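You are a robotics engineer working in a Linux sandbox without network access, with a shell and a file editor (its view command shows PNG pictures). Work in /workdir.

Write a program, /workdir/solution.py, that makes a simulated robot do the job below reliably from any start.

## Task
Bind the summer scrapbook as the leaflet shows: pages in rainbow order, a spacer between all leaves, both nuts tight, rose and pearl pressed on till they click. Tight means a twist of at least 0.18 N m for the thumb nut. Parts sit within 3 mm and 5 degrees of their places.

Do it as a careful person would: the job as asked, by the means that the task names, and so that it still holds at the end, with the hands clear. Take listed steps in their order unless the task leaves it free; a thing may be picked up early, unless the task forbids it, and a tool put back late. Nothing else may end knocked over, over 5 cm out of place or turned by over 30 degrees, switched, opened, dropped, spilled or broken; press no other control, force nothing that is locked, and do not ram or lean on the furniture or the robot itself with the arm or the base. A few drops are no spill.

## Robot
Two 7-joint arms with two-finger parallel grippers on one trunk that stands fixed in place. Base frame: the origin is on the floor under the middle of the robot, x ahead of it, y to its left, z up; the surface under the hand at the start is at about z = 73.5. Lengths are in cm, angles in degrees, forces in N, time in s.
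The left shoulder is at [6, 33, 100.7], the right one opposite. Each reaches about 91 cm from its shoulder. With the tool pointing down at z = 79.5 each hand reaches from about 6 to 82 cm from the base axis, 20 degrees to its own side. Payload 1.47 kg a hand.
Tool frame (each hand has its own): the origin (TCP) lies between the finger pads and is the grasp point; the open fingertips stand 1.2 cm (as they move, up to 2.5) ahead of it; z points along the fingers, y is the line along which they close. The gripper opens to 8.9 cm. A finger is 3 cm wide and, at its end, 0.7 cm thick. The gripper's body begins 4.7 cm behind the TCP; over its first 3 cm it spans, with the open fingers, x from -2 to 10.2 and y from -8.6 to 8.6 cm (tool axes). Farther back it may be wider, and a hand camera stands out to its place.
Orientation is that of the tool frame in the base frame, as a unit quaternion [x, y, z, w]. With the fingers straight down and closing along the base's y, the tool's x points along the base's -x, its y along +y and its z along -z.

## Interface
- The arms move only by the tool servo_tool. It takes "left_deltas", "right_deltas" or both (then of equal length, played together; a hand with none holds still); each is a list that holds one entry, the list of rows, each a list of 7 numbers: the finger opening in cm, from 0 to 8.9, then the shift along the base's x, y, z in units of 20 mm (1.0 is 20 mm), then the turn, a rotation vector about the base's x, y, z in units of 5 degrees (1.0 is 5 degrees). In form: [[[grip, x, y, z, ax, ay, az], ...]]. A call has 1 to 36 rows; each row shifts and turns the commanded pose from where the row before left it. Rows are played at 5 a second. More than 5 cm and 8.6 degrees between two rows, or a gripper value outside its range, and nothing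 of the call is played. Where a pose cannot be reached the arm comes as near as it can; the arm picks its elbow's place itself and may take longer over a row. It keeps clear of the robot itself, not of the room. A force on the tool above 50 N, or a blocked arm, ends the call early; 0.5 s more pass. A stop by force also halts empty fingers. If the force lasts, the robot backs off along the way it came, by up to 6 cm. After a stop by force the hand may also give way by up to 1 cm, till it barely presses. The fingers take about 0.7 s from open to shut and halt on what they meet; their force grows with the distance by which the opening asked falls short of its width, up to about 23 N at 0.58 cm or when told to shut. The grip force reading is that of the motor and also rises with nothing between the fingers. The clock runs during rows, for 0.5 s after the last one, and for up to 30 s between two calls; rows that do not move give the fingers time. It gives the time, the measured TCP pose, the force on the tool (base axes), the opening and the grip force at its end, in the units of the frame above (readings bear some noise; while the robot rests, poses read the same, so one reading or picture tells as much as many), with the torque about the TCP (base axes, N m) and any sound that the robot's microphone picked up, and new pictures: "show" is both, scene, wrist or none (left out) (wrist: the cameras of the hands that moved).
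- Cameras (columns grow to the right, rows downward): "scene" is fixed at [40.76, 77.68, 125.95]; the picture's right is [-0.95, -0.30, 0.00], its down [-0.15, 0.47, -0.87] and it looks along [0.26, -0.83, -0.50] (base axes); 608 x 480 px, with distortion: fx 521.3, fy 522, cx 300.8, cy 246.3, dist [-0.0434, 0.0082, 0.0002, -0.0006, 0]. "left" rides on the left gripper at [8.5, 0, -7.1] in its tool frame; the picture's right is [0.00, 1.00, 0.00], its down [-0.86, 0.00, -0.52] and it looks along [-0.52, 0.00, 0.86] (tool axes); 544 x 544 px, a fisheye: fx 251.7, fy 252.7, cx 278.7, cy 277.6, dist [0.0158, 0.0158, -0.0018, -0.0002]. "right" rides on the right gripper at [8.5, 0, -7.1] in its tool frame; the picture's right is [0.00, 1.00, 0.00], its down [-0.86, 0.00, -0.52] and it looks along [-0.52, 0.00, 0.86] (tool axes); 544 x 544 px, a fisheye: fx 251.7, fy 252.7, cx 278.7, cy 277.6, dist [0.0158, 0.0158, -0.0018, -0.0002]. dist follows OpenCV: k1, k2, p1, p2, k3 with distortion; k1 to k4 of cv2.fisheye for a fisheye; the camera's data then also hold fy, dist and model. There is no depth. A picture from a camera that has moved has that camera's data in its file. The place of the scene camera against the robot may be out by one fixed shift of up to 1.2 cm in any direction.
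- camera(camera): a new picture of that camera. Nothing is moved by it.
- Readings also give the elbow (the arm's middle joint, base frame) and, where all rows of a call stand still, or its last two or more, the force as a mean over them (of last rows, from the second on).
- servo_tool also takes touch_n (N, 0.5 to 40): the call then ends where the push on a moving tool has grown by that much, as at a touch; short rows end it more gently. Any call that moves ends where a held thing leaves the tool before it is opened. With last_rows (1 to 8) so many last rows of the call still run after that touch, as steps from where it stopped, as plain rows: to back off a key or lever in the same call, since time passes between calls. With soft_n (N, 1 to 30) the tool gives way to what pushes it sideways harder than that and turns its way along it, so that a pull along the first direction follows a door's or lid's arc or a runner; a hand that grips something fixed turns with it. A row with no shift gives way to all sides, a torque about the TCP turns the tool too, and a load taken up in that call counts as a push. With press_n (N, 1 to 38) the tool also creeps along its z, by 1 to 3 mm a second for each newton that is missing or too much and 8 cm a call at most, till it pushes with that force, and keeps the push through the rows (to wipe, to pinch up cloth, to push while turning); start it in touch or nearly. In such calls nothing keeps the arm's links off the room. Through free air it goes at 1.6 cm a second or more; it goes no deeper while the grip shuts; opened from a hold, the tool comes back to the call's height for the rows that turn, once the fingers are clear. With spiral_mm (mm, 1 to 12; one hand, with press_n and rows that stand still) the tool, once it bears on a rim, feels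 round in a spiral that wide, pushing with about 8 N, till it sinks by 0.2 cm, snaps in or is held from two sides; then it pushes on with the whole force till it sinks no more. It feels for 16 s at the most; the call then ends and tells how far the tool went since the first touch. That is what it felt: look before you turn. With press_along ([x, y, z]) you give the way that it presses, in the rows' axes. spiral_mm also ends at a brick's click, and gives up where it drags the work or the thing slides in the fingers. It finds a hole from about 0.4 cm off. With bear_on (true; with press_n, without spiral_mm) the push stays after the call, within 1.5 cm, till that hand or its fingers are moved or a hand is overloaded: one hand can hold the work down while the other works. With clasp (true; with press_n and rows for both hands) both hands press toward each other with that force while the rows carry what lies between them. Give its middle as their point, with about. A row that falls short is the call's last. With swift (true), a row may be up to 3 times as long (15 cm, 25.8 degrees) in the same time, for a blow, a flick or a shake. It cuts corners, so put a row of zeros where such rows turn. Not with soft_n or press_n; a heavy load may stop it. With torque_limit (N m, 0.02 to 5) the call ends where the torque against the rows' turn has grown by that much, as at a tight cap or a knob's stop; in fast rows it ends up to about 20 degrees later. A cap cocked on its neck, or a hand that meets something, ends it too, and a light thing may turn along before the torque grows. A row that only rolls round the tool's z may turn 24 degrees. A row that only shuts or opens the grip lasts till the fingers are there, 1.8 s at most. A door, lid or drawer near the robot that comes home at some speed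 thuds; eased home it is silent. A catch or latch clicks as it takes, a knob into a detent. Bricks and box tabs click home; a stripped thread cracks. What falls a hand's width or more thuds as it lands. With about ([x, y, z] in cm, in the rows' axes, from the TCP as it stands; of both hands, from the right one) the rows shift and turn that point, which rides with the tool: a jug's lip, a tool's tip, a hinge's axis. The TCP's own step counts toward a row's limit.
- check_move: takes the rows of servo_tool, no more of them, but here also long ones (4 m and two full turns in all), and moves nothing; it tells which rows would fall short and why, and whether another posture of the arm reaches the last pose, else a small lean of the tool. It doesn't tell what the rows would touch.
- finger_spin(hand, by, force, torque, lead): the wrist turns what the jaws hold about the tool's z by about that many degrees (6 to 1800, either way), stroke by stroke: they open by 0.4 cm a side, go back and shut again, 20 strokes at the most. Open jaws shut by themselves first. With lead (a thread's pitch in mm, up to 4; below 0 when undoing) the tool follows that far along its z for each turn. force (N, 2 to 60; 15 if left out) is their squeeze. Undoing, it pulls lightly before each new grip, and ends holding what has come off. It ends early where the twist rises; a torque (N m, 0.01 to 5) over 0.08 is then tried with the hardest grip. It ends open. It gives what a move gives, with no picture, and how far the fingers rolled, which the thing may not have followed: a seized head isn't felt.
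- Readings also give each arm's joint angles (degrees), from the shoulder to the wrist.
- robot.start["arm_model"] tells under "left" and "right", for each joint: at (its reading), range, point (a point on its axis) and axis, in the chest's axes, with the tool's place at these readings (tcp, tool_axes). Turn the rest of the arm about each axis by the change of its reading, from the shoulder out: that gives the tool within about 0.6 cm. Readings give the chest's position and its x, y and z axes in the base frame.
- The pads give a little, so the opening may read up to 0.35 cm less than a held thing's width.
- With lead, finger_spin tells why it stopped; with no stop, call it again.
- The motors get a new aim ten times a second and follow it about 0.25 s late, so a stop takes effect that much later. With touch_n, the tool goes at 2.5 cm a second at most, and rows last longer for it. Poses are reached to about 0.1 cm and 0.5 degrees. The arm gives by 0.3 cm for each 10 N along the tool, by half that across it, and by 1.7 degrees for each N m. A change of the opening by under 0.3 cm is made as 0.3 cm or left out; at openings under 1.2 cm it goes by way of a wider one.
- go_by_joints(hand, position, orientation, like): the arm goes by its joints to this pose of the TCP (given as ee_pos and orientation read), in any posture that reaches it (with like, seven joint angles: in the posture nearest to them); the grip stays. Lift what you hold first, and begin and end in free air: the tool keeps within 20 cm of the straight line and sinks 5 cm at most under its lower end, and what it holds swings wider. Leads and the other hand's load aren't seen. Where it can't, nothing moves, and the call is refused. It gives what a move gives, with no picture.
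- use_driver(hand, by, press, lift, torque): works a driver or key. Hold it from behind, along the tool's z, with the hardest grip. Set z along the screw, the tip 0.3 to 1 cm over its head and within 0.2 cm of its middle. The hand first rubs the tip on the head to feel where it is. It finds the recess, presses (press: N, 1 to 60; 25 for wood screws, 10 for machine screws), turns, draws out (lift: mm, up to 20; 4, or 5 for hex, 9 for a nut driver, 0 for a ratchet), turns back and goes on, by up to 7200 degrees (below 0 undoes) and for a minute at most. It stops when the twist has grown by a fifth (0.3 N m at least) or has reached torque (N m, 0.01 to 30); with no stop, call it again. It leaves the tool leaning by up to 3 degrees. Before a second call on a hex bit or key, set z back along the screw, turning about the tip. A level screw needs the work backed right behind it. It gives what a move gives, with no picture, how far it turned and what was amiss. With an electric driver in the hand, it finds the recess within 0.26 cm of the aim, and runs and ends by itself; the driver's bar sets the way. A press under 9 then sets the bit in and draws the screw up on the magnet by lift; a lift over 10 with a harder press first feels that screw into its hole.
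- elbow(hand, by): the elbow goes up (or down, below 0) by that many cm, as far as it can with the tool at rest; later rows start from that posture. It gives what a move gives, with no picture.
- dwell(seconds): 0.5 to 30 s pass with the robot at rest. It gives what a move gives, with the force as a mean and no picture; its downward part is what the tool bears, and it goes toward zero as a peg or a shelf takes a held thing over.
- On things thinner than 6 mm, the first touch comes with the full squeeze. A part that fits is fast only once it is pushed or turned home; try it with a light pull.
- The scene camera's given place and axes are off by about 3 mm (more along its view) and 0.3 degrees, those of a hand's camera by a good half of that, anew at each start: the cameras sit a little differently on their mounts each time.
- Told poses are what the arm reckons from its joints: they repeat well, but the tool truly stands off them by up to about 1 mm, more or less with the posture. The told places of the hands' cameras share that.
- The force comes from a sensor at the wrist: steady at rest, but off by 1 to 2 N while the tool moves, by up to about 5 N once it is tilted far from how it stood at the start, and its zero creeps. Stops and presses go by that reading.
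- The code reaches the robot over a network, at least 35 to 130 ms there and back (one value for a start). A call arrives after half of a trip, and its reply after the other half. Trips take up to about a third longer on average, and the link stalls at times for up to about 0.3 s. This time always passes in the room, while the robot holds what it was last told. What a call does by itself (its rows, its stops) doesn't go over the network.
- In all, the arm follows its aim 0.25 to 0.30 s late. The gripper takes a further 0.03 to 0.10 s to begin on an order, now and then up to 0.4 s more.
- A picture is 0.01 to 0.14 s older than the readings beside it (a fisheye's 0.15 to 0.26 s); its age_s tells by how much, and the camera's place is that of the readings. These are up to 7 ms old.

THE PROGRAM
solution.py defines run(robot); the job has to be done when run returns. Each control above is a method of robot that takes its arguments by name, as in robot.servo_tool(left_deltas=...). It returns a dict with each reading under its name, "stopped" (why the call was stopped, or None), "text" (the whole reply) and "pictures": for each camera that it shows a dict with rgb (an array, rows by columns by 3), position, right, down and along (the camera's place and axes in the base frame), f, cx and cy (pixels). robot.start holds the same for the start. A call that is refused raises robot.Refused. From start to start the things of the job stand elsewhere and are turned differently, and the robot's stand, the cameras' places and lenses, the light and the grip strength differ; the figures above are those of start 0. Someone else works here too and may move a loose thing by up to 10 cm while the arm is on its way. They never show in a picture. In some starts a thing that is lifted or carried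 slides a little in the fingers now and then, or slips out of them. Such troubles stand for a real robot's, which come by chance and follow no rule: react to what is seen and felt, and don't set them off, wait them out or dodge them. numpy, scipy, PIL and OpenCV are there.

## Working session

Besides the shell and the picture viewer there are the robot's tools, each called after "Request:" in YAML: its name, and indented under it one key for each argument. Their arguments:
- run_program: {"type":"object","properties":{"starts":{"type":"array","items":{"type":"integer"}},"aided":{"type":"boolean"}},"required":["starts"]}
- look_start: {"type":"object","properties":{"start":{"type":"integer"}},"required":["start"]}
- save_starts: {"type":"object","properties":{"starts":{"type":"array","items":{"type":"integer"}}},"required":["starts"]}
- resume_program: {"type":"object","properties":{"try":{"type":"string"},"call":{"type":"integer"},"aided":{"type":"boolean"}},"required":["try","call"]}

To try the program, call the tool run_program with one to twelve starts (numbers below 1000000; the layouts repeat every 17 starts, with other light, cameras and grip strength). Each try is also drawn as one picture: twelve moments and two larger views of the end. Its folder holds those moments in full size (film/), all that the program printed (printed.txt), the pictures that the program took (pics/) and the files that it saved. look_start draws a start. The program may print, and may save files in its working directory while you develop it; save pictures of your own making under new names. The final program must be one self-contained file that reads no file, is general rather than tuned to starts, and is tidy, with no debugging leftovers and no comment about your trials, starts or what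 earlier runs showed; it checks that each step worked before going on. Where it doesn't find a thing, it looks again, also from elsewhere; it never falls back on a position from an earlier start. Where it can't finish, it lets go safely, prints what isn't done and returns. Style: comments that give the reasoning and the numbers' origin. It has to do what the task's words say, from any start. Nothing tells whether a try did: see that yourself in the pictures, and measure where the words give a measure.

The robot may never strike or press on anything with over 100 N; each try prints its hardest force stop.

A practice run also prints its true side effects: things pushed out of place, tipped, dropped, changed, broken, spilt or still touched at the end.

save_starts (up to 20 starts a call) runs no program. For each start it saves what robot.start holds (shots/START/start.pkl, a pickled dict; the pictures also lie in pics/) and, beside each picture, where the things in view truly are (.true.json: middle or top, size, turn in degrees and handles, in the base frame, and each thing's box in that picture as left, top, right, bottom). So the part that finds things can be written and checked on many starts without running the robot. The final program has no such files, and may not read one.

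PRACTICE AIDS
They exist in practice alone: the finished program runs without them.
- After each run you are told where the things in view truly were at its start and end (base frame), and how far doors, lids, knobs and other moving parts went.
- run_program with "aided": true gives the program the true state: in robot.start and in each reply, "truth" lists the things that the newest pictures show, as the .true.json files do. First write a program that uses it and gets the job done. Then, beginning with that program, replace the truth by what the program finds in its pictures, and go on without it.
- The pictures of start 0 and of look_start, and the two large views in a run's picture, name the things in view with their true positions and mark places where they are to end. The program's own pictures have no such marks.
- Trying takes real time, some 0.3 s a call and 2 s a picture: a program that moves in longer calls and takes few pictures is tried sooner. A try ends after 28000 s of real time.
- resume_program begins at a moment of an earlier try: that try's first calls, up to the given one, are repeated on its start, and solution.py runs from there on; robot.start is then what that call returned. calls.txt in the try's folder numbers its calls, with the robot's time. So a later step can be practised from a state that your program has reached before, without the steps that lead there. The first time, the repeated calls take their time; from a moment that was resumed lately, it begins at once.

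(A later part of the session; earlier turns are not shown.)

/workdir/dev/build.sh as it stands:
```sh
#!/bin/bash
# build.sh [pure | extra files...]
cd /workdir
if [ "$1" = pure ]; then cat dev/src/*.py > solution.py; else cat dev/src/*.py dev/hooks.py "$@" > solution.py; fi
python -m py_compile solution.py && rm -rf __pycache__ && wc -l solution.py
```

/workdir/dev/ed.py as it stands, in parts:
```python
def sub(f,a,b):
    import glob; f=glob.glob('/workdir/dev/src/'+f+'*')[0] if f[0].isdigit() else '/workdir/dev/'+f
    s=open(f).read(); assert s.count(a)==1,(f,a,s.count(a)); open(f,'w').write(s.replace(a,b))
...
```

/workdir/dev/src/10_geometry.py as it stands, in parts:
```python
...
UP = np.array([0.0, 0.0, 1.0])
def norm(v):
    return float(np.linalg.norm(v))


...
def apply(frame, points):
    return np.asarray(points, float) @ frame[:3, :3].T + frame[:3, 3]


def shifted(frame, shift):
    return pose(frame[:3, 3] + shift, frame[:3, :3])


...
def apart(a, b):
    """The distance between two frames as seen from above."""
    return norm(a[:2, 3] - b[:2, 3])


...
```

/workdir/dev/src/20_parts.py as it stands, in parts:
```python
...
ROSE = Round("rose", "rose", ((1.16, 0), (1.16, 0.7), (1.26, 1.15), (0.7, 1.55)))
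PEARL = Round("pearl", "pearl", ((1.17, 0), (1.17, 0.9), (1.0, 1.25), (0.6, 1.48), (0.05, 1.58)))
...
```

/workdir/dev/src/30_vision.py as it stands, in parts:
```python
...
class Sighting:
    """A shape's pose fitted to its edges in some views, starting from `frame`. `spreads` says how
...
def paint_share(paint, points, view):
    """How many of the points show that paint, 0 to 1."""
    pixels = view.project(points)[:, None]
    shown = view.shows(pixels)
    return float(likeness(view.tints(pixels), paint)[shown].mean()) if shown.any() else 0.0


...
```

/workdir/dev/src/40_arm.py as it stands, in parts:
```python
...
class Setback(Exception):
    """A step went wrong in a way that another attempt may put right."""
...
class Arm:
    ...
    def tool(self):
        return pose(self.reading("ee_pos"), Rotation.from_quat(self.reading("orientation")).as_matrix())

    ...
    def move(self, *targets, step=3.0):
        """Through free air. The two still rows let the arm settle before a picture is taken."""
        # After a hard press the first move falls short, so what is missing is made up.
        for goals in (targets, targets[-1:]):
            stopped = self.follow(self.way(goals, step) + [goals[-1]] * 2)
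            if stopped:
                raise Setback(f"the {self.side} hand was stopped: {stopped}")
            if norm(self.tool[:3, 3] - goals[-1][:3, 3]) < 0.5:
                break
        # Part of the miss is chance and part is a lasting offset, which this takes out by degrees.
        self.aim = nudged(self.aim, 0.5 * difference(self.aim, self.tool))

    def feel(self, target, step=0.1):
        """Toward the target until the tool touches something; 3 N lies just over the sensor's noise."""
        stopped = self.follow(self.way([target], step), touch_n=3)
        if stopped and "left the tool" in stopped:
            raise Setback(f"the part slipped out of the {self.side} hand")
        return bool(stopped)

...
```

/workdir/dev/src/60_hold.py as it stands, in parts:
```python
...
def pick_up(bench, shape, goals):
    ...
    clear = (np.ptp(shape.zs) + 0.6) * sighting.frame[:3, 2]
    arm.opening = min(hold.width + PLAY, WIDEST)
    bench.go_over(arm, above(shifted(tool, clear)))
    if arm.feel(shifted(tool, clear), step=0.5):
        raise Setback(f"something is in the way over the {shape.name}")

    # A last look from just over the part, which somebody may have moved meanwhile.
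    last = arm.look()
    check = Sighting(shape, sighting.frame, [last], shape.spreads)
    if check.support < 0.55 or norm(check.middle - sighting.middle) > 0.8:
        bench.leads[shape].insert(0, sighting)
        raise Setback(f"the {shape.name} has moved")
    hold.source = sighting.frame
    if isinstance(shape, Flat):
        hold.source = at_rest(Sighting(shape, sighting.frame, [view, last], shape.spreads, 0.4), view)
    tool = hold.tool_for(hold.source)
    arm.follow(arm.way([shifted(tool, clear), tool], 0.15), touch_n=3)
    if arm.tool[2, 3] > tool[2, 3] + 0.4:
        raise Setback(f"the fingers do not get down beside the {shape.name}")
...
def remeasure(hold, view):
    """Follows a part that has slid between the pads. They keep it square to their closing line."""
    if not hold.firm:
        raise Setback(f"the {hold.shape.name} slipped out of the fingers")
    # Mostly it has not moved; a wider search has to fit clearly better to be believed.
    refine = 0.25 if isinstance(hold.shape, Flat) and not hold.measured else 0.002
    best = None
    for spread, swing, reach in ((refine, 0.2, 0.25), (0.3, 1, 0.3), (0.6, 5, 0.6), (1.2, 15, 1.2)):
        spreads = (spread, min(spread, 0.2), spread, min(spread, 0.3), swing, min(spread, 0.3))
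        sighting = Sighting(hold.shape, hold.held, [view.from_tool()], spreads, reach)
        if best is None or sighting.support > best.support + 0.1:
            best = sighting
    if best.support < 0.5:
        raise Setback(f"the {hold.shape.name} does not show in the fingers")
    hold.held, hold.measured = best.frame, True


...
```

```bash
cd /workdir/dev && cat src/70_bind.py src/75_fasten.py src/85_run.py hooks.py x7.py lg.sh mkst.py rp.py
```

```text
# ---------------------------------------------------------------------------
# Putting a part on its posts or its peg.
# ---------------------------------------------------------------------------

def look_past(bench, hold, points, aside):
    """A picture of some points from over them, with the hand turned as it will be at the goal and
    drawn back until they show past what it holds. The arm's and the camera's errors then cancel."""
    tool = raised(hold.tool_for(hold.goal))
    ahead = unit(tool[:3, 0] * [1, 1, 0])
    across = np.cross(UP, ahead)
    corners = apply(tool @ hold.held, box_points(hold.shape.xs, hold.shape.ys, hold.shape.zs, 20))
    eye = apply(tool, CAMERA_PLACE)
    back = min((points @ ahead).min() - (corners @ ahead).max() - 1.5, (points.mean(0) - eye) @ ahead)
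    sideways = (points.mean(0) - aside * bench.book[:3, 1] - eye) @ across
    bench.go_over(hold.arm, bench.within_reach(hold.arm, shifted(tool, back * ahead + sideways * across)), step=3)
    return hold.arm.look()


def sight_goal(bench, hold, seat):
    """Measures the seat's landmark, for the book has play in its brackets, and moves the goal with it."""
    frame = bench.book @ seat.landmark_place
    # From a little to one side the posts show their shafts, not just their ends.
    aside = 3.5 if isinstance(seat.landmark, Posts) else 0.0
    view = look_past(bench, hold, apply(frame, [[x, 0, 0] for x in seat.landmark.xs]), aside)
    remeasure(hold, view)
    found = Sighting(seat.landmark, frame, [view], (0.5, 0.5, 0.01, 0.01, 0.01, 0.5), 0.5 if seat.landmark is PEG else 0.3)
    if found.support < 0.5:
        raise Setback("the book is not where it was")
    change = found.frame @ inverse(frame)
    hold.goal, bench.book = change @ hold.goal, change @ bench.book


class Search:
    """Feels for the posts. A hole clears a post's shaft by 0.6 mm, about as much as the arm and
    the camera each err. So this weighs where the posts may truly stand: shifted by x and y, and
    turned so that each is off by a third number. Every touch rules some of that out."""

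    def __init__(self, hold):
        self.hold = hold
        skew = 0.09 if isinstance(hold.shape, Flat) else 0.0
        self.errors = box_points((-0.3, 0.3), (-0.3, 0.3), (-skew, skew), 0.03)
        self.belief = (1 + np.sum((self.errors / [0.1, 0.1, 0.05]) ** 2, 1)) ** -3
        self.best = np.zeros(3)

    def tool_at(self, rise):
        x, y, skew = self.best
        return self.hold.tool_for(nudged(self.hold.goal, [x, y, rise, 0, 0, np.degrees(2 * skew / POST_SPAN)]))

    def offset(self):
        return difference(self.hold.goal, self.hold.arm.tool @ self.hold.held)

    def rise(self):
        return self.offset()[2]

    def touched(self, clearance):
        x, y, _, _, _, yaw = self.offset()
        dx, dy, skew = abs(self.errors - [x, y, np.radians(yaw) * POST_SPAN / 2]).T
        self.belief *= 1 - 0.85 * np.exp(-(np.hypot(dx, dy + skew) / clearance) ** 4)
        self.best = self.errors[self.belief.argmax()]


def thread(bench, seat):
    """Brings the held part down over its posts or its peg and lets go of it there."""
    hold, arm = bench.hold, bench.hold.arm
    for _ in range(3):
        sight_goal(bench, hold, seat)
        search = Search(hold)
        arm.move(raised(search.tool_at(0)), search.tool_at(seat.entry + 0.8))
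        remeasure(hold, arm.look())
        free = arm.force
        for _ in range(10):
            arm.move(search.tool_at(min(search.rise(), seat.entry + 0.35)))
            if not arm.feel(search.tool_at(seat.safe)) or search.rise() < seat.safe + 0.1:
                return lower(bench, search)
            # The rounded ends of the posts let a hole in from farther off than their shafts do.
            search.touched(0.15 if search.rise() > seat.entry - THREAD_LENGTH / 2 else 0.075)
            arm.move(shifted(arm.aim, 0.25 * UP))
            # A round part that pulls at the book, which weighs 4 N, has caught after all.
            if isinstance(hold.shape, Round) and arm.force[2] < free[2] - 1.2:
                return lower(bench, search)
    raise Setback(f"the {hold.shape.name} does not go on")


def lower(bench, search):
    """The rest of the way is straight down."""
    arm = bench.hold.arm
    start = shifted(arm.aim, -search.rise() * UP)
    for _ in range(3):
        if search.rise() > 0.7:
            arm.feel(shifted(start, 0.4 * UP), step=0.3)
    arm.feel(shifted(start, -0.15 * UP))
    release(bench)


def find_seated(bench, seat):
    """The sighting of the part in its seat, or None if it is not there."""
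    shape, frame = seat.shape.on_posts(), bench.book @ seat.place
    middle = apply(frame, shape.middle)
    view = bench.look_down(bench.arm_for(middle), middle)
    # Tight nuts squeeze the spacers, which lifts the leaves' fore edges; so heights are left a little free.
    sighting = Sighting(shape, frame, [view], (0.2, 0.2, 0.05, 0.2, 0.2, 1), 0.4)
    if min(sighting.support, sighting.weakest) > 0.5 and paint_share(shape.paint, apply(sighting.frame, shape.face), view) > 0.2:
        return sighting
    return None


def put_on(bench, seat):
    """Fetches a part and puts it in its seat, and tries again if it is not seen there afterwards."""
    for _ in range(8):
        try:
            pick_up(bench, seat.shape, [spun(bench.book @ seat.place, angle) for angle in seat.turns])
            thread(bench, seat)
        except Setback as setback:
            print(setback)
            let_go(bench)
        if seat.shape in bench.last_held:
            if find_seated(bench, seat):
                del bench.last_held[seat.shape]
                return bench.filled.append(seat)
            bench.leads[seat.shape] = []
    raise Setback(f"the {seat.shape.name} could not be put in its place")


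# ---------------------------------------------------------------------------
# The nuts and the ornaments.
# ---------------------------------------------------------------------------

PITCH = 0.1    # of the posts' thread
TWIST = 0.25   # N m; 0.18 is asked for, and the wrist's reading may be off by 0.05


GIVE = 0.015   # of the arm across the tool, in cm for each newton, as given
SWING = 52     # a stroke turns a nut from this far on one side to as far on the other


def stroke_hold(bench, nut):
    """The most upright hold in which a hand can make a whole stroke; its goal is the stroke's middle."""
    for lean in range(0, 28, 2):
        for arm in sorted(bench.arms, key=lambda arm: arm.parked):
            hold = Hold(arm, NUT, *NUT.holds[0], lean, 0)
            hold.goal = spun(pose(nut), arm.bearing(nut))
            if all(arm.spare_reach(raised(hold.tool_for(spun(hold.goal, a)))) > 0.7 for a in (-SWING, SWING)):
                return hold
    raise Setback("no hand can turn the thumb nut")


def straddle_nut(bench, seat):
    """Puts the open fingers round a nut that sits on its post, turned back for a stroke."""
    hold = stroke_hold(bench, (bench.book @ seat.place)[:3, 3])
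    arm, tool = hold.arm, hold.tool_for(spun(hold.goal, SWING))
    view = bench.look_down(arm, hold.goal[:3, 3])
    arm.opening = hold.width + PLAY
    arm.move(raised(tool), shifted(tool, 1.6 * UP))
    nut = Sighting(NUT, hold.goal, [view, arm.look()], (0.3, 0.3, 0.3, 0.01, 0.01, 0.01))
    if nut.support < 0.5:
        raise Setback("the thumb nut is not on its post")
    hold.goal, bench.hold = nut.frame, hold
    if arm.feel(hold.tool_for(spun(hold.goal, SWING)), 0.15) and (arm.tool @ hold.held)[2, 3] > hold.goal[2, 3] + 0.3:
        raise Setback("the fingers do not get down beside the thumb nut")


def sweep(hold, start, end, pitch, **options):
    """Turns the tool about the post, not about its own axis, since it may have to lean to reach."""
    angles = np.linspace(start, end, int(abs(end - start) / 8) + 2)[1:]
    frames = [shifted(spun(hold.goal, angle), UP * pitch * (angle - start) / 360) for angle in angles]
    return hold.arm.follow([hold.tool_for(frame) for frame in frames], **options)


def turn_home(bench):
    """Stroke by stroke, until three in a row end on the twist asked for. It takes about six turns."""
    hold, arm, stiff = bench.hold, bench.hold.arm, 0
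    for _ in range(30):
        arm.grip(hold.width - SQUEEZE)
        if not hold.firm:
            raise Setback("the thumb nut is not between the fingers")
        stopped = sweep(hold, SWING, -SWING, PITCH, torque_limit=TWIST)
        stiff = stiff + 1 if stopped and "torque" in stopped else 0
        if stiff == 3:
            return release(bench)
        end, strain = difference(hold.goal, arm.tool @ hold.held)[5], arm.force
        arm.grip(hold.width + PLAY)
        # The force that goes as the fingers open tells how far off the post's axis they were.
        correction = np.clip(GIVE * (strain - arm.force), -0.05, 0.05)
        hold.goal = shifted(hold.goal, correction + UP * PITCH * (end - SWING) / 360)
        sweep(hold, end, SWING, 0)
    raise Setback("the thumb nut does not get tight")


def tighten(bench, seat):
    for _ in range(3):
        try:
            straddle_nut(bench, seat)
            return turn_home(bench)
        except Setback as setback:
            print(setback)
            let_go(bench)
    raise Setback("the thumb nut could not be tightened")


def press_home(bench, seat):
    """Presses an ornament that sits on its peg with the shut fingertips, ever harder until it clicks."""
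    pressed = sum(isinstance(s.landmark, Disc) for s in bench.filled)
    if bench.clicks >= pressed:
        return
    ornament = find_seated(bench, seat)
    if ornament is None:
        raise Setback(f"the {seat.shape.name} is not on its peg")
    tool = pose(apply(ornament.frame, UP * (seat.shape.zs[1] + finger_reach(0))), facing(0))
    arm = min(bench.arms, key=lambda arm: (arm.spare_reach(raised(tool)) < 1, arm.parked))
    arm.opening = 0
    bench.go_over(arm, raised(tool))
    free = arm.force
    arm.feel(shifted(tool, -UP))
    # Such fits are said to take up to 35 N. The arm yields sideways under the push, which is taken back.
    for force in (6, 12, 18, 24, 30, 34, 38, 38):
        if bench.clicks < pressed:
            arm.follow([shifted(arm.aim, GIVE * (arm.force - free) * [1, 1, 0])] * 12, press_n=force)
    arm.move(raised(arm.aim))
    if bench.clicks < pressed:
        raise Setback(f"the {seat.shape.name} did not click")


def run(robot):
    bench = Bench(robot)
    seats = list(leaflet_order())
    steps = [(put_on, seat) for seat in seats[:-2]] + [(tighten, seat) for seat in seats if seat.shape is NUT]
    steps += [(step, seat) for seat in seats[-2:] for step in (put_on, press_home)]
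    try:
        bench.get_ready()
        work(bench, steps)
    except (Setback, robot.Refused) as setback:
        print("Not done:", setback)
    let_go(bench)
    for arm in bench.arms:
        bench.send_home(arm)


def work(bench, steps):
    for step, seat in steps:
        step(bench, seat)


# ======================= DEV HOOKS (not part of the final file) =======================
import pickle as _pk, time as _time, sys as _sys, builtins as _bi
np.set_printoptions(precision=2, suppress=True, linewidth=200)
_LOG = open('log.txt', 'w', buffering=1)
_S = dict(calls=0, pics=0, t=0.0, views=[], bench=None, quiet=0)
def log(*a): _bi.print('%6.1f' % _S['t'], *a, file=_LOG)
def print(*a):
    log('PRINT', *a); _bi.print('%.0f' % _S['t'], *a)
def _f(fr): return '%s rv%s yaw %.1f' % (fr[:3, 3], np.round(turn_between(UP * np.sign(fr[2, 2]), fr[:3, 2])[:2], 1), yaw_of(fr))
def _who(n=2):
    f = _sys._getframe(n); names = []
    while f and len(names) < 2:
        if f.f_code.co_name not in ('follow', 'call', 'w', '<listcomp>', '<genexpr>'): names.append(f.f_code.co_name)
        f = f.f_back
    return '<'.join(names)
class _Robot:
    def __init__(s, r): s._r = r; s.start = r.start; s.Refused = r.Refused
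    def __getattr__(s, name):
        def w(**k):
            _S['calls'] += 1
            r = getattr(s._r, name)(**k)
            if name in ('camera', 'check_move'): return r
            _S['t'] = r['t']; side = k.get('hand') or ('left' if 'left_deltas' in k else 'right')
            fr = pose(r[side + '_ee_pos'], Rotation.from_quat(r[side + '_orientation']).as_matrix())
            ex = {a: v for a, v in r.items() if not a.startswith(('left', 'right', 'chest', 'stopped')) and a not in ('text', 't', 'pictures', 'truth', 'arm_model')}
            arm = [a for a in _S['bench'].arms if a.side == side][0] if _S['bench'] else None
            err = 'e%s%s' % (fr[:3, 3] - arm.aim[:3, 3], np.round(turn_vector(fr[:3, :3] @ arm.aim[:3, :3].T), 1)) if arm and name == 'servo_tool' else ''
            log('#%d' % _S['calls'], side[0].upper(), _who(), '' if name == 'servo_tool' else name, _f(fr), err, 'F', r[side + '_wrist_force'], 'Tz', r[side + '_wrist_torque'][2], 'gap', r[side + '_finger_gap'], r[side + '_grip_force'],
                ('STOP ' + r['stopped'][:110]) if r['stopped'] else '', ex or '', 'OUT-OF-REACH' if 'out of reach' in r['text'] else '')
            return r
        return w
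_look = Arm.look
def _look2(s):
    v = _look(s); v.n = _S['pics']; _S['pics'] += 1
    d = dict(v.lens); d['rgb'] = cv2.imencode('.png', np.asarray(d['rgb']))[1]
    _pk.dump((d, s.tool, s.gap, s.mount, s.grey), open('v%03d.pkl' % v.n, 'wb')); log('  look v%03d' % v.n, _who()); return v
Arm.look = _look2
_binit = Bench.__init__
def _binit2(s, r): _binit(s, r); _S['bench'] = s
Bench.__init__ = _binit2
_sinit = Sighting.__init__
_SG = []
def _sinit2(s, shape, frame, views, *a, **k):
    _sinit(s, shape, frame, views, *a, **k)
    if not _S['quiet']:
        name = getattr(shape, 'name', 'posts'); intool = bool(np.allclose(views[0].tool, np.eye(4)))
        _SG.append((name, getattr(shape, 'covered', None), frame, s.frame, [v.n for v in views], intool)); _pk.dump(_SG, open('sightings.pkl', 'wb'))
        log('    fit%d' % (len(_SG) - 1), name, _who(), [v.n for v in views], _f(s.frame), 'd', s.frame[:3, 3] - frame[:3, 3], np.round(turn_vector(s.frame[:3, :3] @ frame[:3, :3].T), 1), 'sup %.2f weak %.2f vis %.2f' % (s.support, s.weakest, s.in_view),
            'paint %.2f %.2f' % tuple(paint_share(shape.paint, apply(s.frame, p), views[0]) for p in (shape.face, shape.halo)) if hasattr(shape, 'face') else '')
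Sighting.__init__ = _sinit2
_spot = Bench.spot
def _spot2(s, shape, view, *a, **k):
    _S['quiet'] += 1; t = _time.process_time(); r = _spot(s, shape, view, *a, **k); _S['quiet'] -= 1
    if r: log('    spot', shape.name, view.n, ['%s %.2f' % (np.round(x.middle, 1), x.merit) for x in r], '%.1fs' % (_time.process_time() - t))
    return r
Bench.spot = _spot2
_ch = choose_hold
def choose_hold(*a, **k):
    t = _time.process_time(); h = _ch(*a, **k)
    log('  hold', h.shape.name, h.arm.side, 'lean', h.lean, 'w', h.width, 'cost %.1f' % h.cost, _f(inverse(h.held)), '%.1fs' % (_time.process_time() - t)); return h
_cm = camera_mount
def camera_mount(*a):
    m = _cm(*a); log('  mount', m[:3, 3], turn_vector(m[:3, :3])); return m
def _save(bench, tag):
    log('STATE', tag, 'call', _S['calls'])
    _pk.dump(dict(book=bench.book, filled=len(bench.filled), clicks=[a.clicks for a in bench.arms], arms=[(a.mount, a.grey, a.parked, a.opening, a.aim) for a in bench.arms]), open('state_%s.pkl' % tag, 'wb'))
def _restore(robot, f):
    d = _pk.load(open(f, 'rb')) if isinstance(f, str) else f
    if 'left_ee_pos' not in robot.start: robot.start = robot.dwell(seconds=0.5)
    if 'arm_model' not in robot.start: robot.start['arm_model'] = {'left': {'point': [[6, 33, 0]]}, 'right': {'point': [[6, -33, 0]]}}
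    b = Bench(robot); b.book, b.filled = d['book'], list(leaflet_order())[:d.get('filled', 15)]
    for a, x, c in zip(b.arms, d['arms'], d.get('clicks', (0, 0))): a.mount, a.grey, a.parked, a.opening, a.aim = x; a.clicks = c
    return b
def _steps():
    seats = list(leaflet_order())
    return [(put_on, s) for s in seats[:-2]] + [(tighten, s) for s in seats if s.shape is NUT] + [(f, s) for s in seats[-2:] for f in (put_on, press_home)]
def _wrap(f):
    def g(bench, seat):
        _S['step'] = _S.get('step', -1) + 1
        _save(bench, str(_S['step'])); log('=====', _S['step'], f.__name__, seat.shape.name); return f(bench, seat)
    g.__name__ = f.__name__; return g
put_on, tighten, press_home = _wrap(put_on), _wrap(tighten), _wrap(press_home)
_touched = Search.touched
def _touched2(s, c): log('  TOUCH', s.hold.shape.name, s.offset(), c); _touched(s, c)
Search.touched = _touched2
_release = release
def release(bench):
    h = bench.hold; log('  RELEASE', h.shape.name, difference(h.goal, h.arm.tool @ h.held), h.arm.force); _release(bench)
_run = run
def run(robot): _run(_Robot(robot)); log('END')

def run(robot):
    robot=_Robot(robot); bench=_restore(robot,_ST); _S['step']=FIRST-1
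    work(bench,_steps()[FIRST:LAST])
    for a in bench.arms: bench.send_home(a)
#!/bin/bash
# lg.sh run from_t to_t [grep]
awk -v a=$2 -v b=$3 '$1>=a && $1<=b' /workdir/runs/$1/log.txt | grep -v "look v\|send_home" | grep -E "${4:-.}" | sed -E 's/STOP stopped in row [0-9]+ \([a-z]+ hand\): the (.{14}).*/STOP \1/; s/ e\[[^]]*\]\[[^]]*\]//; s/ +/ /g; s/\[ /[/g' | cut -c1-${W:-175}
import pickle,sys,glob,os
d=glob.glob('/workdir/runs/'+sys.argv[1])[0]
st=pickle.load(open(d+'/state_%s.pkl'%sys.argv[2],'rb'))
if os.path.exists(d+'/hold.pkl'): st['hold']=pickle.load(open(d+'/hold.pkl','rb'))
open('/workdir/dev/stx.py','w').write('\n_ST=_pk.loads(%r)\n'%pickle.dumps(st))
import glob,time,sys,pickle,functools
for f in sorted(glob.glob('/workdir/dev/src/*.py')): exec(compile(open(f).read(),f,'exec'))
import vw
np.set_printoptions(precision=2,suppress=True,linewidth=170)
SH={s.name:s for s in PAGES+[BACK,FRONT,SPACER,BAR,NUT,ROSE,PEARL,PEG]}
def RD(r): return glob.glob('/workdir/runs/'+r)[0]+'/'
@functools.lru_cache(40)
def V(r,n):
    d,tool,gap,mount,grey=pickle.load(open(RD(r)+'v%03d.pkl'%n,'rb')); d['rgb']=cv2.imdecode(d['rgb'],1); v=View(d,tool,gap,mount,grey); v.n=n
    if RD(r).split('/')[-2][:3] in ('012','013'):
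        side='left' if ' L ' in LASTSIDE(r,n) else 'right'
        v=View(d,tool,gap,mount,None if n in (1,2) else V(r,1 if side=='left' else 2).grey[:2]); v.n=n
    return v
def LASTSIDE(r,n):
    L=open(RD(r)+'log.txt').read().split('look v%03d'%n)[0].splitlines()
    return [l for l in L if ' #' in l][-1][:16]
@functools.lru_cache(40)
def SG(r): return pickle.load(open(RD(r)+'sightings.pkl','rb'))
def S(r,i):
    name,cov,f0,f1,vs,intool=SG(r)[i]
    return (Posts(cov) if name=='posts' else SH[name]),f0,f1,[V(r,n).from_tool() if intool else V(r,n) for n in vs]
def draw(view,items,size=420,margin=1.25,gain=1.2):
    P=np.vstack([view.project(apply(f,Edges(view,s,f,.05).points)) for s,f in items]); P=np.clip(P,0,543)
    c=(P.max(0)+P.min(0))/2; h=max(np.ptp(P,axis=0).max()/2*margin,20); k=size/2/h
    M=np.array([[k,0,size/2-k*c[0]],[0,k,size/2-k*c[1]]]); im=vw.bright(cv2.warpAffine(np.asarray(view.lens['rgb']),M,(size,size),flags=cv2.INTER_CUBIC),gain)
    for shape,frame in items:
        e=Edges(view,shape,frame,0.05); m=e.misses(frame)
        for p,mm,w,sn in zip(view.project(apply(frame,e.points)),m,e.weights,e.seen):
            cv2.circle(im,tuple(np.rint(M@[*p,1]).astype(int)),1,(0,0,255) if not sn else (0,255,0) if w>0 and abs(mm)<1.3 else (255,0,0),-1)
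    return im
def show(r,ids,n=3,out='a',**k):
    ims=[]
    for i in ids:
        rr,i=i if isinstance(i,tuple) else (r,i)
        sh,f0,f1,vs=S(rr,i); im=draw(vs[-1],[(sh,f1)],**k); cv2.putText(im,str(i),(5,18),0,.6,(255,255,0)); ims.append(im)
    vw.save('/workdir/tmp/%s.png'%out,vw.tile(ims,n))
def pics(r,ns,n=2,out='a'): vw.save('/workdir/tmp/%s.png'%out,vw.tile([np.asarray(V(r,i).lens['rgb']) for i in ns],n))
def found(view,shape,frame,reach,size=640):
    e=Edges(view,shape,frame,reach); P=np.clip(view.project(apply(frame,e.points)),0,543)
    c=(P.max(0)+P.min(0))/2; h=max(np.ptp(P,axis=0).max()/2*1.2,25); k=size/2/h
    M=np.array([[k,0,size/2-k*c[0]],[0,k,size/2-k*c[1]]]); im=vw.bright(cv2.warpAffine(np.asarray(view.lens['rgb']),M,(size,size),flags=cv2.INTER_CUBIC),1.2)
    for p,w in zip(e.pixels,e.weights):
        if w>0: cv2.circle(im,tuple(np.rint(M@[*p,1]).astype(int)),1,(0,255,0),-1)
    return im
```

```bash
cd /workdir/dev && grep -n "=====\|TOUCH\|RELEASE\|PRINT" ../runs/024_start23/log.txt | cut -c1-150; W=200 ./lg.sh 024_start23 0 99999 "feel|press_home|rose|pearl|peg" | awk '/===== 19/{f=1} f' | grep -v "spot\|hold " | head -70
```

```text
2:   0.0 ===== 15 put_on thumb nut
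29: 693.5 PRINT the thumb nut has moved
62: 720.0   RELEASE thumb nut [-0.02  0.01 -0.1  -0.04 -0.08 -0.03] [0.6 1.  0. ]
69: 724.7 ===== 16 put_on thumb nut
102: 751.5   RELEASE thumb nut [-0.04 -0.01 -0.09 -0.33 -0.24  0.02] [0.6 0.7 0.1]
109: 755.9 ===== 17 tighten thumb nut
212: 990.0   RELEASE thumb nut [-0.02 -0.03  0.01  0.25 -0.08 32.96] [-0.1  0.   0.9]
216: 992.7 ===== 18 tighten thumb nut
317:1215.8   RELEASE thumb nut [ 0.09  0.01 -0.03  0.02 -0.11 29.41] [-0.8 -0.5  0.8]
321:1218.5 ===== 19 put_on rose
351:1245.0   RELEASE rose [-0.01  0.    0.37  0.11  0.07 -0.07] [-1.2 -0.6  2. ]
358:1249.2 ===== 20 press_home rose
367:1262.1 ===== 21 put_on pearl
378:1272.9 PRINT the pearl has moved
407:1303.7   RELEASE pearl [ 0.07 -0.01  0.58  0.17 -0.1   0.01] [-0.7 -0.5  1.2]
414:1307.9 ===== 22 press_home pearl
1218.5 ===== 19 put_on rose
1221.1 fit30 rose recognise<inspect [22] [73.96 -30.03 74.12] rv[-0. 0.] yaw 0.0 d [0.03 -0.01 -0.13] [0. -0. -0.] sup 0.87 weak 0.87 vis 1.00 paint 0.95 0.00
1226.5 #269 R feel<pick_up [73.95 -29.99 79.27] rv[0.1 0.2] yaw 0.0 F [-0.6, -0.6, 0.9] Tz 0.0 gap 3.56 0.1 
1226.5 fit31 rose pick_up<put_on [23] [73.93 -30.06 74.33] rv[0. -0.] yaw -0.0 d [-0.04 -0.02 -0.07] [0. -0. -0.] sup 0.90 weak 0.90 vis 1.00 paint 0.74 0.00
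1236.8 fit32 rose remeasure<sight_goal [24] [0.01 -0. 2.7 ] rv[0. 0.2] yaw -0.0 d [-0. -0. -0.] [0. -0. 0.] sup 1.00 weak 1.00 vis 0.51 paint 0.30 0.00
1236.8 fit33 rose remeasure<sight_goal [24] [0.03 0. 2.64] rv[-0. 0.2] yaw 0.0 d [0.01 0. -0.06] [-0. 0. 0.] sup 1.00 weak 1.00 vis 0.51 paint 0.30 0.00
1236.8 fit34 rose remeasure<sight_goal [24] [0.05 0. 2.62] rv[-0. 0.8] yaw 0.0 d [0.03 0. -0.08] [-0. 0.6 0. ] sup 1.00 weak 1.00 vis 0.51 paint 0.30 0.00
1236.8 fit35 rose remeasure<sight_goal [24] [0.39 0.02 2.29] rv[-0. 8.3] yaw 0.0 d [0.38 0.02 -0.41] [-0. 8.1 0. ] sup 1.00 weak 0.00 vis 0.48 paint 0.28 0.10
1236.8 fit36 peg sight_goal<thread [24] [63.36 -17.9 80.54] rv[0. 0.] yaw 0.6 d [-0.21 0.13 -0. ] [-0. -0. -0.] sup 1.00 weak 1.00 vis 1.00 paint 0.44 0.00
1238.9 fit37 rose remeasure<thread [25] [0.01 0. 2.7 ] rv[-0. 0.2] yaw -0.0 d [-0. 0. -0.] [-0. -0. 0.] sup 0.40 weak 0.40 vis 0.51 paint 0.38 0.00
1238.9 fit38 rose remeasure<thread [25] [0.03 -0.04 2.56] rv[-0. 0.1] yaw 0.0 d [0.01 -0.04 -0.14] [-0. -0.1 0. ] sup 1.00 weak 0.00 vis 0.50 paint 0.40 0.00
1238.9 fit39 rose remeasure<thread [25] [-0.01 -0.04 2.6 ] rv[-0. -1.2] yaw 0.0 d [-0.03 -0.04 -0.1 ] [-0. -1.4 0. ] sup 1.00 weak 0.00 vis 0.50 paint 0.41 0.00
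1238.9 fit40 rose remeasure<thread [25] [-0.07 -0.04 2.65] rv[-0. -2.8] yaw 0.0 d [-0.08 -0.04 -0.05] [-0. -3. 0.] sup 1.00 weak 1.00 vis 0.51 paint 0.41 0.00
1243.2 #279 R feel<thread [63.31 -17.95 83.65] rv[0.1 0.1] yaw 15.6 F [-0.7, -0.4, 0.8] Tz 0.0 gap 2.41 16.6 
1245.0 #280 R feel<lower [63.34 -17.95 83.47] rv[0.1 0.1] yaw 15.5 F [-1.2, -0.6, 2.0] Tz -0.01 gap 2.41 16.3 STOP force on the t
1245.0 RELEASE rose [-0.01 0. 0.37 0.11 0.07 -0.07] [-1.2 -0.6 2. ]
1249.2 fit41 rose find_seated<put_on [26] [63.33 -17.89 80.53] rv[0. 0.] yaw 0.6 d [-0.03 0.01 -0.01] [-0. -0. 0.] sup 0.82 weak 0.82 vis 1.00 paint 0.95 0.00
1249.2 ===== 20 press_home rose
1250.6 fit42 rose find_seated<press_home [27] [63.33 -17.91 80.53] rv[0. 0.] yaw 0.6 d [-0.03 -0.01 -0.01] [-0. -0. 0.] sup 0.88 weak 0.88 vis 1.00 paint 0.93 0.00
1257.8 #288 R feel<press_home [63.39 -17.84 84.64] rv[-0.1 -0.2] yaw 0.2 F [-0.5, -0.4, 1.7] Tz 0.01 gap 0.0 22.3 STOP force on the t
1260.9 #289 R press_home<g [63.4 -17.87 84.52] rv[-0.1 -0.3] yaw 0.1 F [-1.0, -1.1, 5.7] Tz -0.01 gap 0.0 22.5 {'heard': 'snap'} 
1262.1 #290 R move<press_home [63.33 -17.91 86.4 ] rv[-0.1 -0.2] yaw 0.1 F [-0.8, -0.7, 0.9] Tz -0.01 gap 0.0 22.8 
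1262.1 ===== 21 put_on pearl
1265.7 fit43 pearl recognise<inspect [28] [68.18 -62.3 73.06] rv[-0. 0.] yaw -0.0 d [0.06 0.01 -0.26] [0. 0. -0.] sup 1.00 weak 1.00 vis 1.00 paint 0.94 0.12
1272.9 #294 R feel<pick_up [68.14 -62.27 78.33] rv[-0.2 -0.2] yaw -90.2 F [-0.9, -0.5, 0.8] Tz 0.0 gap 3.49 0.0 
1272.9 fit44 pearl pick_up<put_on [29] [68.26 -60.99 72.1 ] rv[-0. -0.] yaw -0.0 d [0.09 1.31 -1.4 ] [-0. -0. -0.] sup 0.75 weak 0.75 vis 1.00 paint 0.00 0.00
1272.9 PRINT the pearl has moved
1276.4 fit45 pearl recognise<inspect [30] [68.15 -62.34 73.13] rv[-0. -0.] yaw -0.0 d [-0.03 -0.04 -0.37] [-0. -0. -0.] sup 1.00 weak 1.00 vis 1.00 paint 0.93 0.12
1283.6 #299 R feel<pick_up [68.17 -62.31 78.33] rv[0.2 0.1] yaw -90.1 F [-0.6, -0.6, 0.9] Tz 0.0 gap 3.49 0.0 
1283.6 fit46 pearl pick_up<put_on [31] [68.23 -62.36 73.58] rv[-0. 0.] yaw -0.0 d [0.09 -0.02 0.08] [-0. 0. -0.] sup 0.95 weak 0.95 vis 1.00 paint 0.00 0.00
1295.8 fit47 pearl remeasure<sight_goal [32] [0. -0. 2.71] rv[0.1 0.3] yaw -90.1 d [0. -0. 0.] [0. 0. -0.] sup 0.76 weak 0.76 vis 0.52 paint 0.00 0.09
1295.8 fit48 pearl remeasure<sight_goal [32] [-0.22 -0.02 3. ] rv[0.1 0.6] yaw -90.1 d [-0.22 -0.02 0.29] [-0. 0.3 -0. ] sup 1.00 weak 1.00 vis 0.55 paint 0.00 0.10
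1295.8 fit49 pearl remeasure<sight_goal [32] [-0.12 -0.02 2.95] rv[0.1 5.4] yaw -90.1 d [-0.13 -0.02 0.24] [0. 5.2 -0. ] sup 1.00 weak 1.00 vis 0.53 paint 0.00 0.07
1295.8 fit50 pearl remeasure<sight_goal [32] [0.05 -0.02 2.79] rv[0.1 9.5] yaw -90.1 d [0.05 -0.02 0.08] [0. 9.2 -0. ] sup 1.00 weak 1.00 vis 0.52 paint 0.00 0.02
1295.8 fit51 peg sight_goal<thread [32] [63.34 -22.3 80.54] rv[0. 0.] yaw 0.6 d [-0.06 -0.05 0. ] [0. -0. -0.] sup 1.00 weak 1.00 vis 1.00 paint 0.75 0.00
1297.9 fit52 pearl remeasure<thread [33] [-0.22 -0.02 3. ] rv[0.1 0.6] yaw -90.1 d [-0. -0. -0.] [0. 0. 0.] sup 0.94 weak 0.94 vis 0.53 paint 0.00 0.00
1297.9 fit53 pearl remeasure<thread [33] [-0.42 -0.03 3.2 ] rv[0.1 0.8] yaw -90.1 d [-0.21 -0.02 0.2 ] [0. 0.2 -0. ] sup 0.94 weak 0.94 vis 0.56 paint 0.00 0.00
1297.9 fit54 pearl remeasure<thread [33] [-0.39 -0.03 3.19] rv[0.1 3. ] yaw -90.1 d [-0.18 -0.01 0.19] [0. 2.4 -0. ] sup 0.89 weak 0.89 vis 0.55 paint 0.00 0.00
1297.9 fit55 pearl remeasure<thread [33] [-0.07 -0.04 2.9 ] rv[0.1 9.4] yaw -90.1 d [0.14 -0.02 -0.1 ] [0. 8.8 -0. ] sup 1.00 weak 1.00 vis 0.54 paint 0.00 0.00
1302.2 #309 R feel<thread [63.62 -22.26 84.13] rv[-0.1 0.5] yaw 15.5 F [-0.6, -0.6, 0.8] Tz -0.01 gap 2.41 21.4 
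1303.7 #310 R feel<lower [63.65 -22.26 84.11] rv[-0.1 0.5] yaw 15.5 F [-0.7, -0.5, 1.2] Tz 0.0 gap 2.41 21.8 STOP force on the t
1303.7 RELEASE pearl [0.07 -0.01 0.58 0.17 -0.1 0.01] [-0.7 -0.5 1.2]
1307.9 fit56 pearl find_seated<put_on [34] [63.86 -22.06 80.56] rv[0. 0.] yaw 0.6 d [0.52 0.24 0.02] [0. 0. -0.] sup 0.69 weak 0.69 vis 1.00 paint 0.87 0.00
1307.9 ===== 22 press_home pearl
1309.3 fit57 pearl find_seated<press_home [35] [63.86 -22.11 80.55] rv[0. 0.] yaw 0.6 d [0.52 0.19 0.01] [0. 0. -0.] sup 0.61 weak 0.61 vis 1.00 paint 0.87 0.00
1315.1 #318 R feel<press_home [63.92 -22.07 85.46] rv[0. 0.3] yaw -0.1 F [-0.6, -0.6, 1.5] Tz -0.01 gap 0.0 21.8 STOP force on the t
1318.1 #319 R press_home<g [63.92 -22.02 85.42] rv[0. 0.1] yaw -0.1 F [-1.3, -0.7, 6.4] Tz -0.01 gap 0.0 20.8 
1321.2 #320 R press_home<g [63.97 -22.1 85.37] rv[-0. -0.2] yaw -0.1 F [-2.9, -1.4, 11.8] Tz 0.0 gap 0.0 21.4 
1324.2 #321 R press_home<g [64.27 -21.97 85.13] rv[0.2 -0.8] yaw -0.0 F [-0.7, 0.3, 17.5] Tz -0.01 gap 0.0 21.9 
1326.4 #322 R press_home<g [64.3 -21.84 84.7 ] rv[0.2 -0.8] yaw -0.0 F [-1.4, -0.6, 4.5] Tz 0.0 gap 0.0 21.2 STOP force on the t
1329.5 #323 R press_home<g [64.75 -21.76 84.6 ] rv[0.3 -1.7] yaw -0.0 F [-8.9, -2.0, 28.8] Tz 0.0 gap 0.0 21.2 {'stops so far': '1, the hardest at 50 N'} 
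1332.6 #324 R press_home<g [64.78 -21.71 84.58] rv[0.3 -1.9] yaw -0.0 F [-9.1, -1.6, 33.7] Tz 0.01 gap 0.0 21.7 {'stops so far': '1, the hardest at 50 N'} 
1335.6 #325 R press_home<g [64.76 -21.69 84.56] rv[0.3 -2.4] yaw -0.0 F [-8.1, -1.3, 37.1] Tz 0.02 gap 0.0 21.8 {'stops so far': '1, the hardest at 50 N'} 
1338.7 #326 R press_home<g [64.77 -21.68 84.56] rv[0.5 -2.5] yaw 0.1 F [-8.3, -0.5, 38.0] Tz 0.02 gap 0.0 22.2 {'stops so far': '1, the hardest at 50 N'} 
1340.0 #327 R move<press_home [64.27 -21.85 84.65] rv[0.3 -1.4] yaw -0.0 F [0.7, 0.7, 8.5] Tz 0.0 gap 0.0 21.5 {'stops so far': '1, the hardest at 50 N'} 
1341.2 #328 R move<press_home [64.46 -21.75 86.05] rv[0.2 -1.7] yaw -0.0 F [-0.4, -0.6, 0.8] Tz -0.01 gap 0.0 21.8 {'stops so far': '1, the hardest at 50 N'} 
```

```bash
cd /workdir/dev && cat ed.py && python - <<'E'
from ed import *
sub('src/60_hold.py','''        raise Setback(f"the {hold.shape.name} slipped out of the fingers")
    # Mostly''','''        raise Setback(f"the {hold.shape.name} slipped out of the fingers")
    if hold.shape in (ROSE, PEARL):
        return  # half hidden, their soft outlines tell less than the pick did
    # Mostly''')
sub('src/60_hold.py','''    check = Sighting(shape, sighting.frame, [last], shape.spreads)
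    if check.support < 0.55 or norm(check.middle - sighting.middle) > 0.8:
''','''    checks = (Sighting(shape, sighting.frame, [last], shape.spreads, reach) for reach in (0.25, 0.6))
    if not any(check.support > 0.55 and norm(check.middle - sighting.middle) < 0.8 for check in checks):
''')
sub('src/40_arm.py','for goals in (targets, targets[-1:]):','for goals in (targets, targets[-1:], targets[-1:]):')
sub('src/70_bind.py','''    if min(sighting.support, sighting.weakest) > 0.5 and paint_share(shape.paint, apply(sighting.frame, shape.face), view) > 0.2:
        return sighting
''','''    paint = paint_share(shape.paint, apply(sighting.frame, shape.face), view)
    if min(sighting.support, sighting.weakest) > 0.5 and paint > 0.2 and apart(sighting.frame, frame) < 0.35:
        return sighting
''')
sub('src/75_fasten.py','''    arm.feel(shifted(tool, -UP))
''','''    arm.feel(shifted(tool, -UP))
    if arm.tool[2, 3] > tool[2, 3] + seat.safe:
        raise Setback(f"the {seat.shape.name} stands on the end of its peg")
''')
E
./build.sh
```

```text
def sub(f,a,b):
    import glob; f=glob.glob('/workdir/dev/src/'+f+'*')[0] if f[0].isdigit() else '/workdir/dev/'+f
    s=open(f).read(); assert s.count(a)==1,(f,a,s.count(a)); open(f,'w').write(s.replace(a,b))
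def between(f,a,b,new):
    import glob; f=glob.glob('/workdir/dev/src/'+f+'*')[0] if f[0].isdigit() else '/workdir/dev/'+f
    s=open(f).read(); i=s.index(a); j=s.index(b,i) if b else len(s); open(f,'w').write(s[:i]+new+s[j:])
1438 solution.py
```

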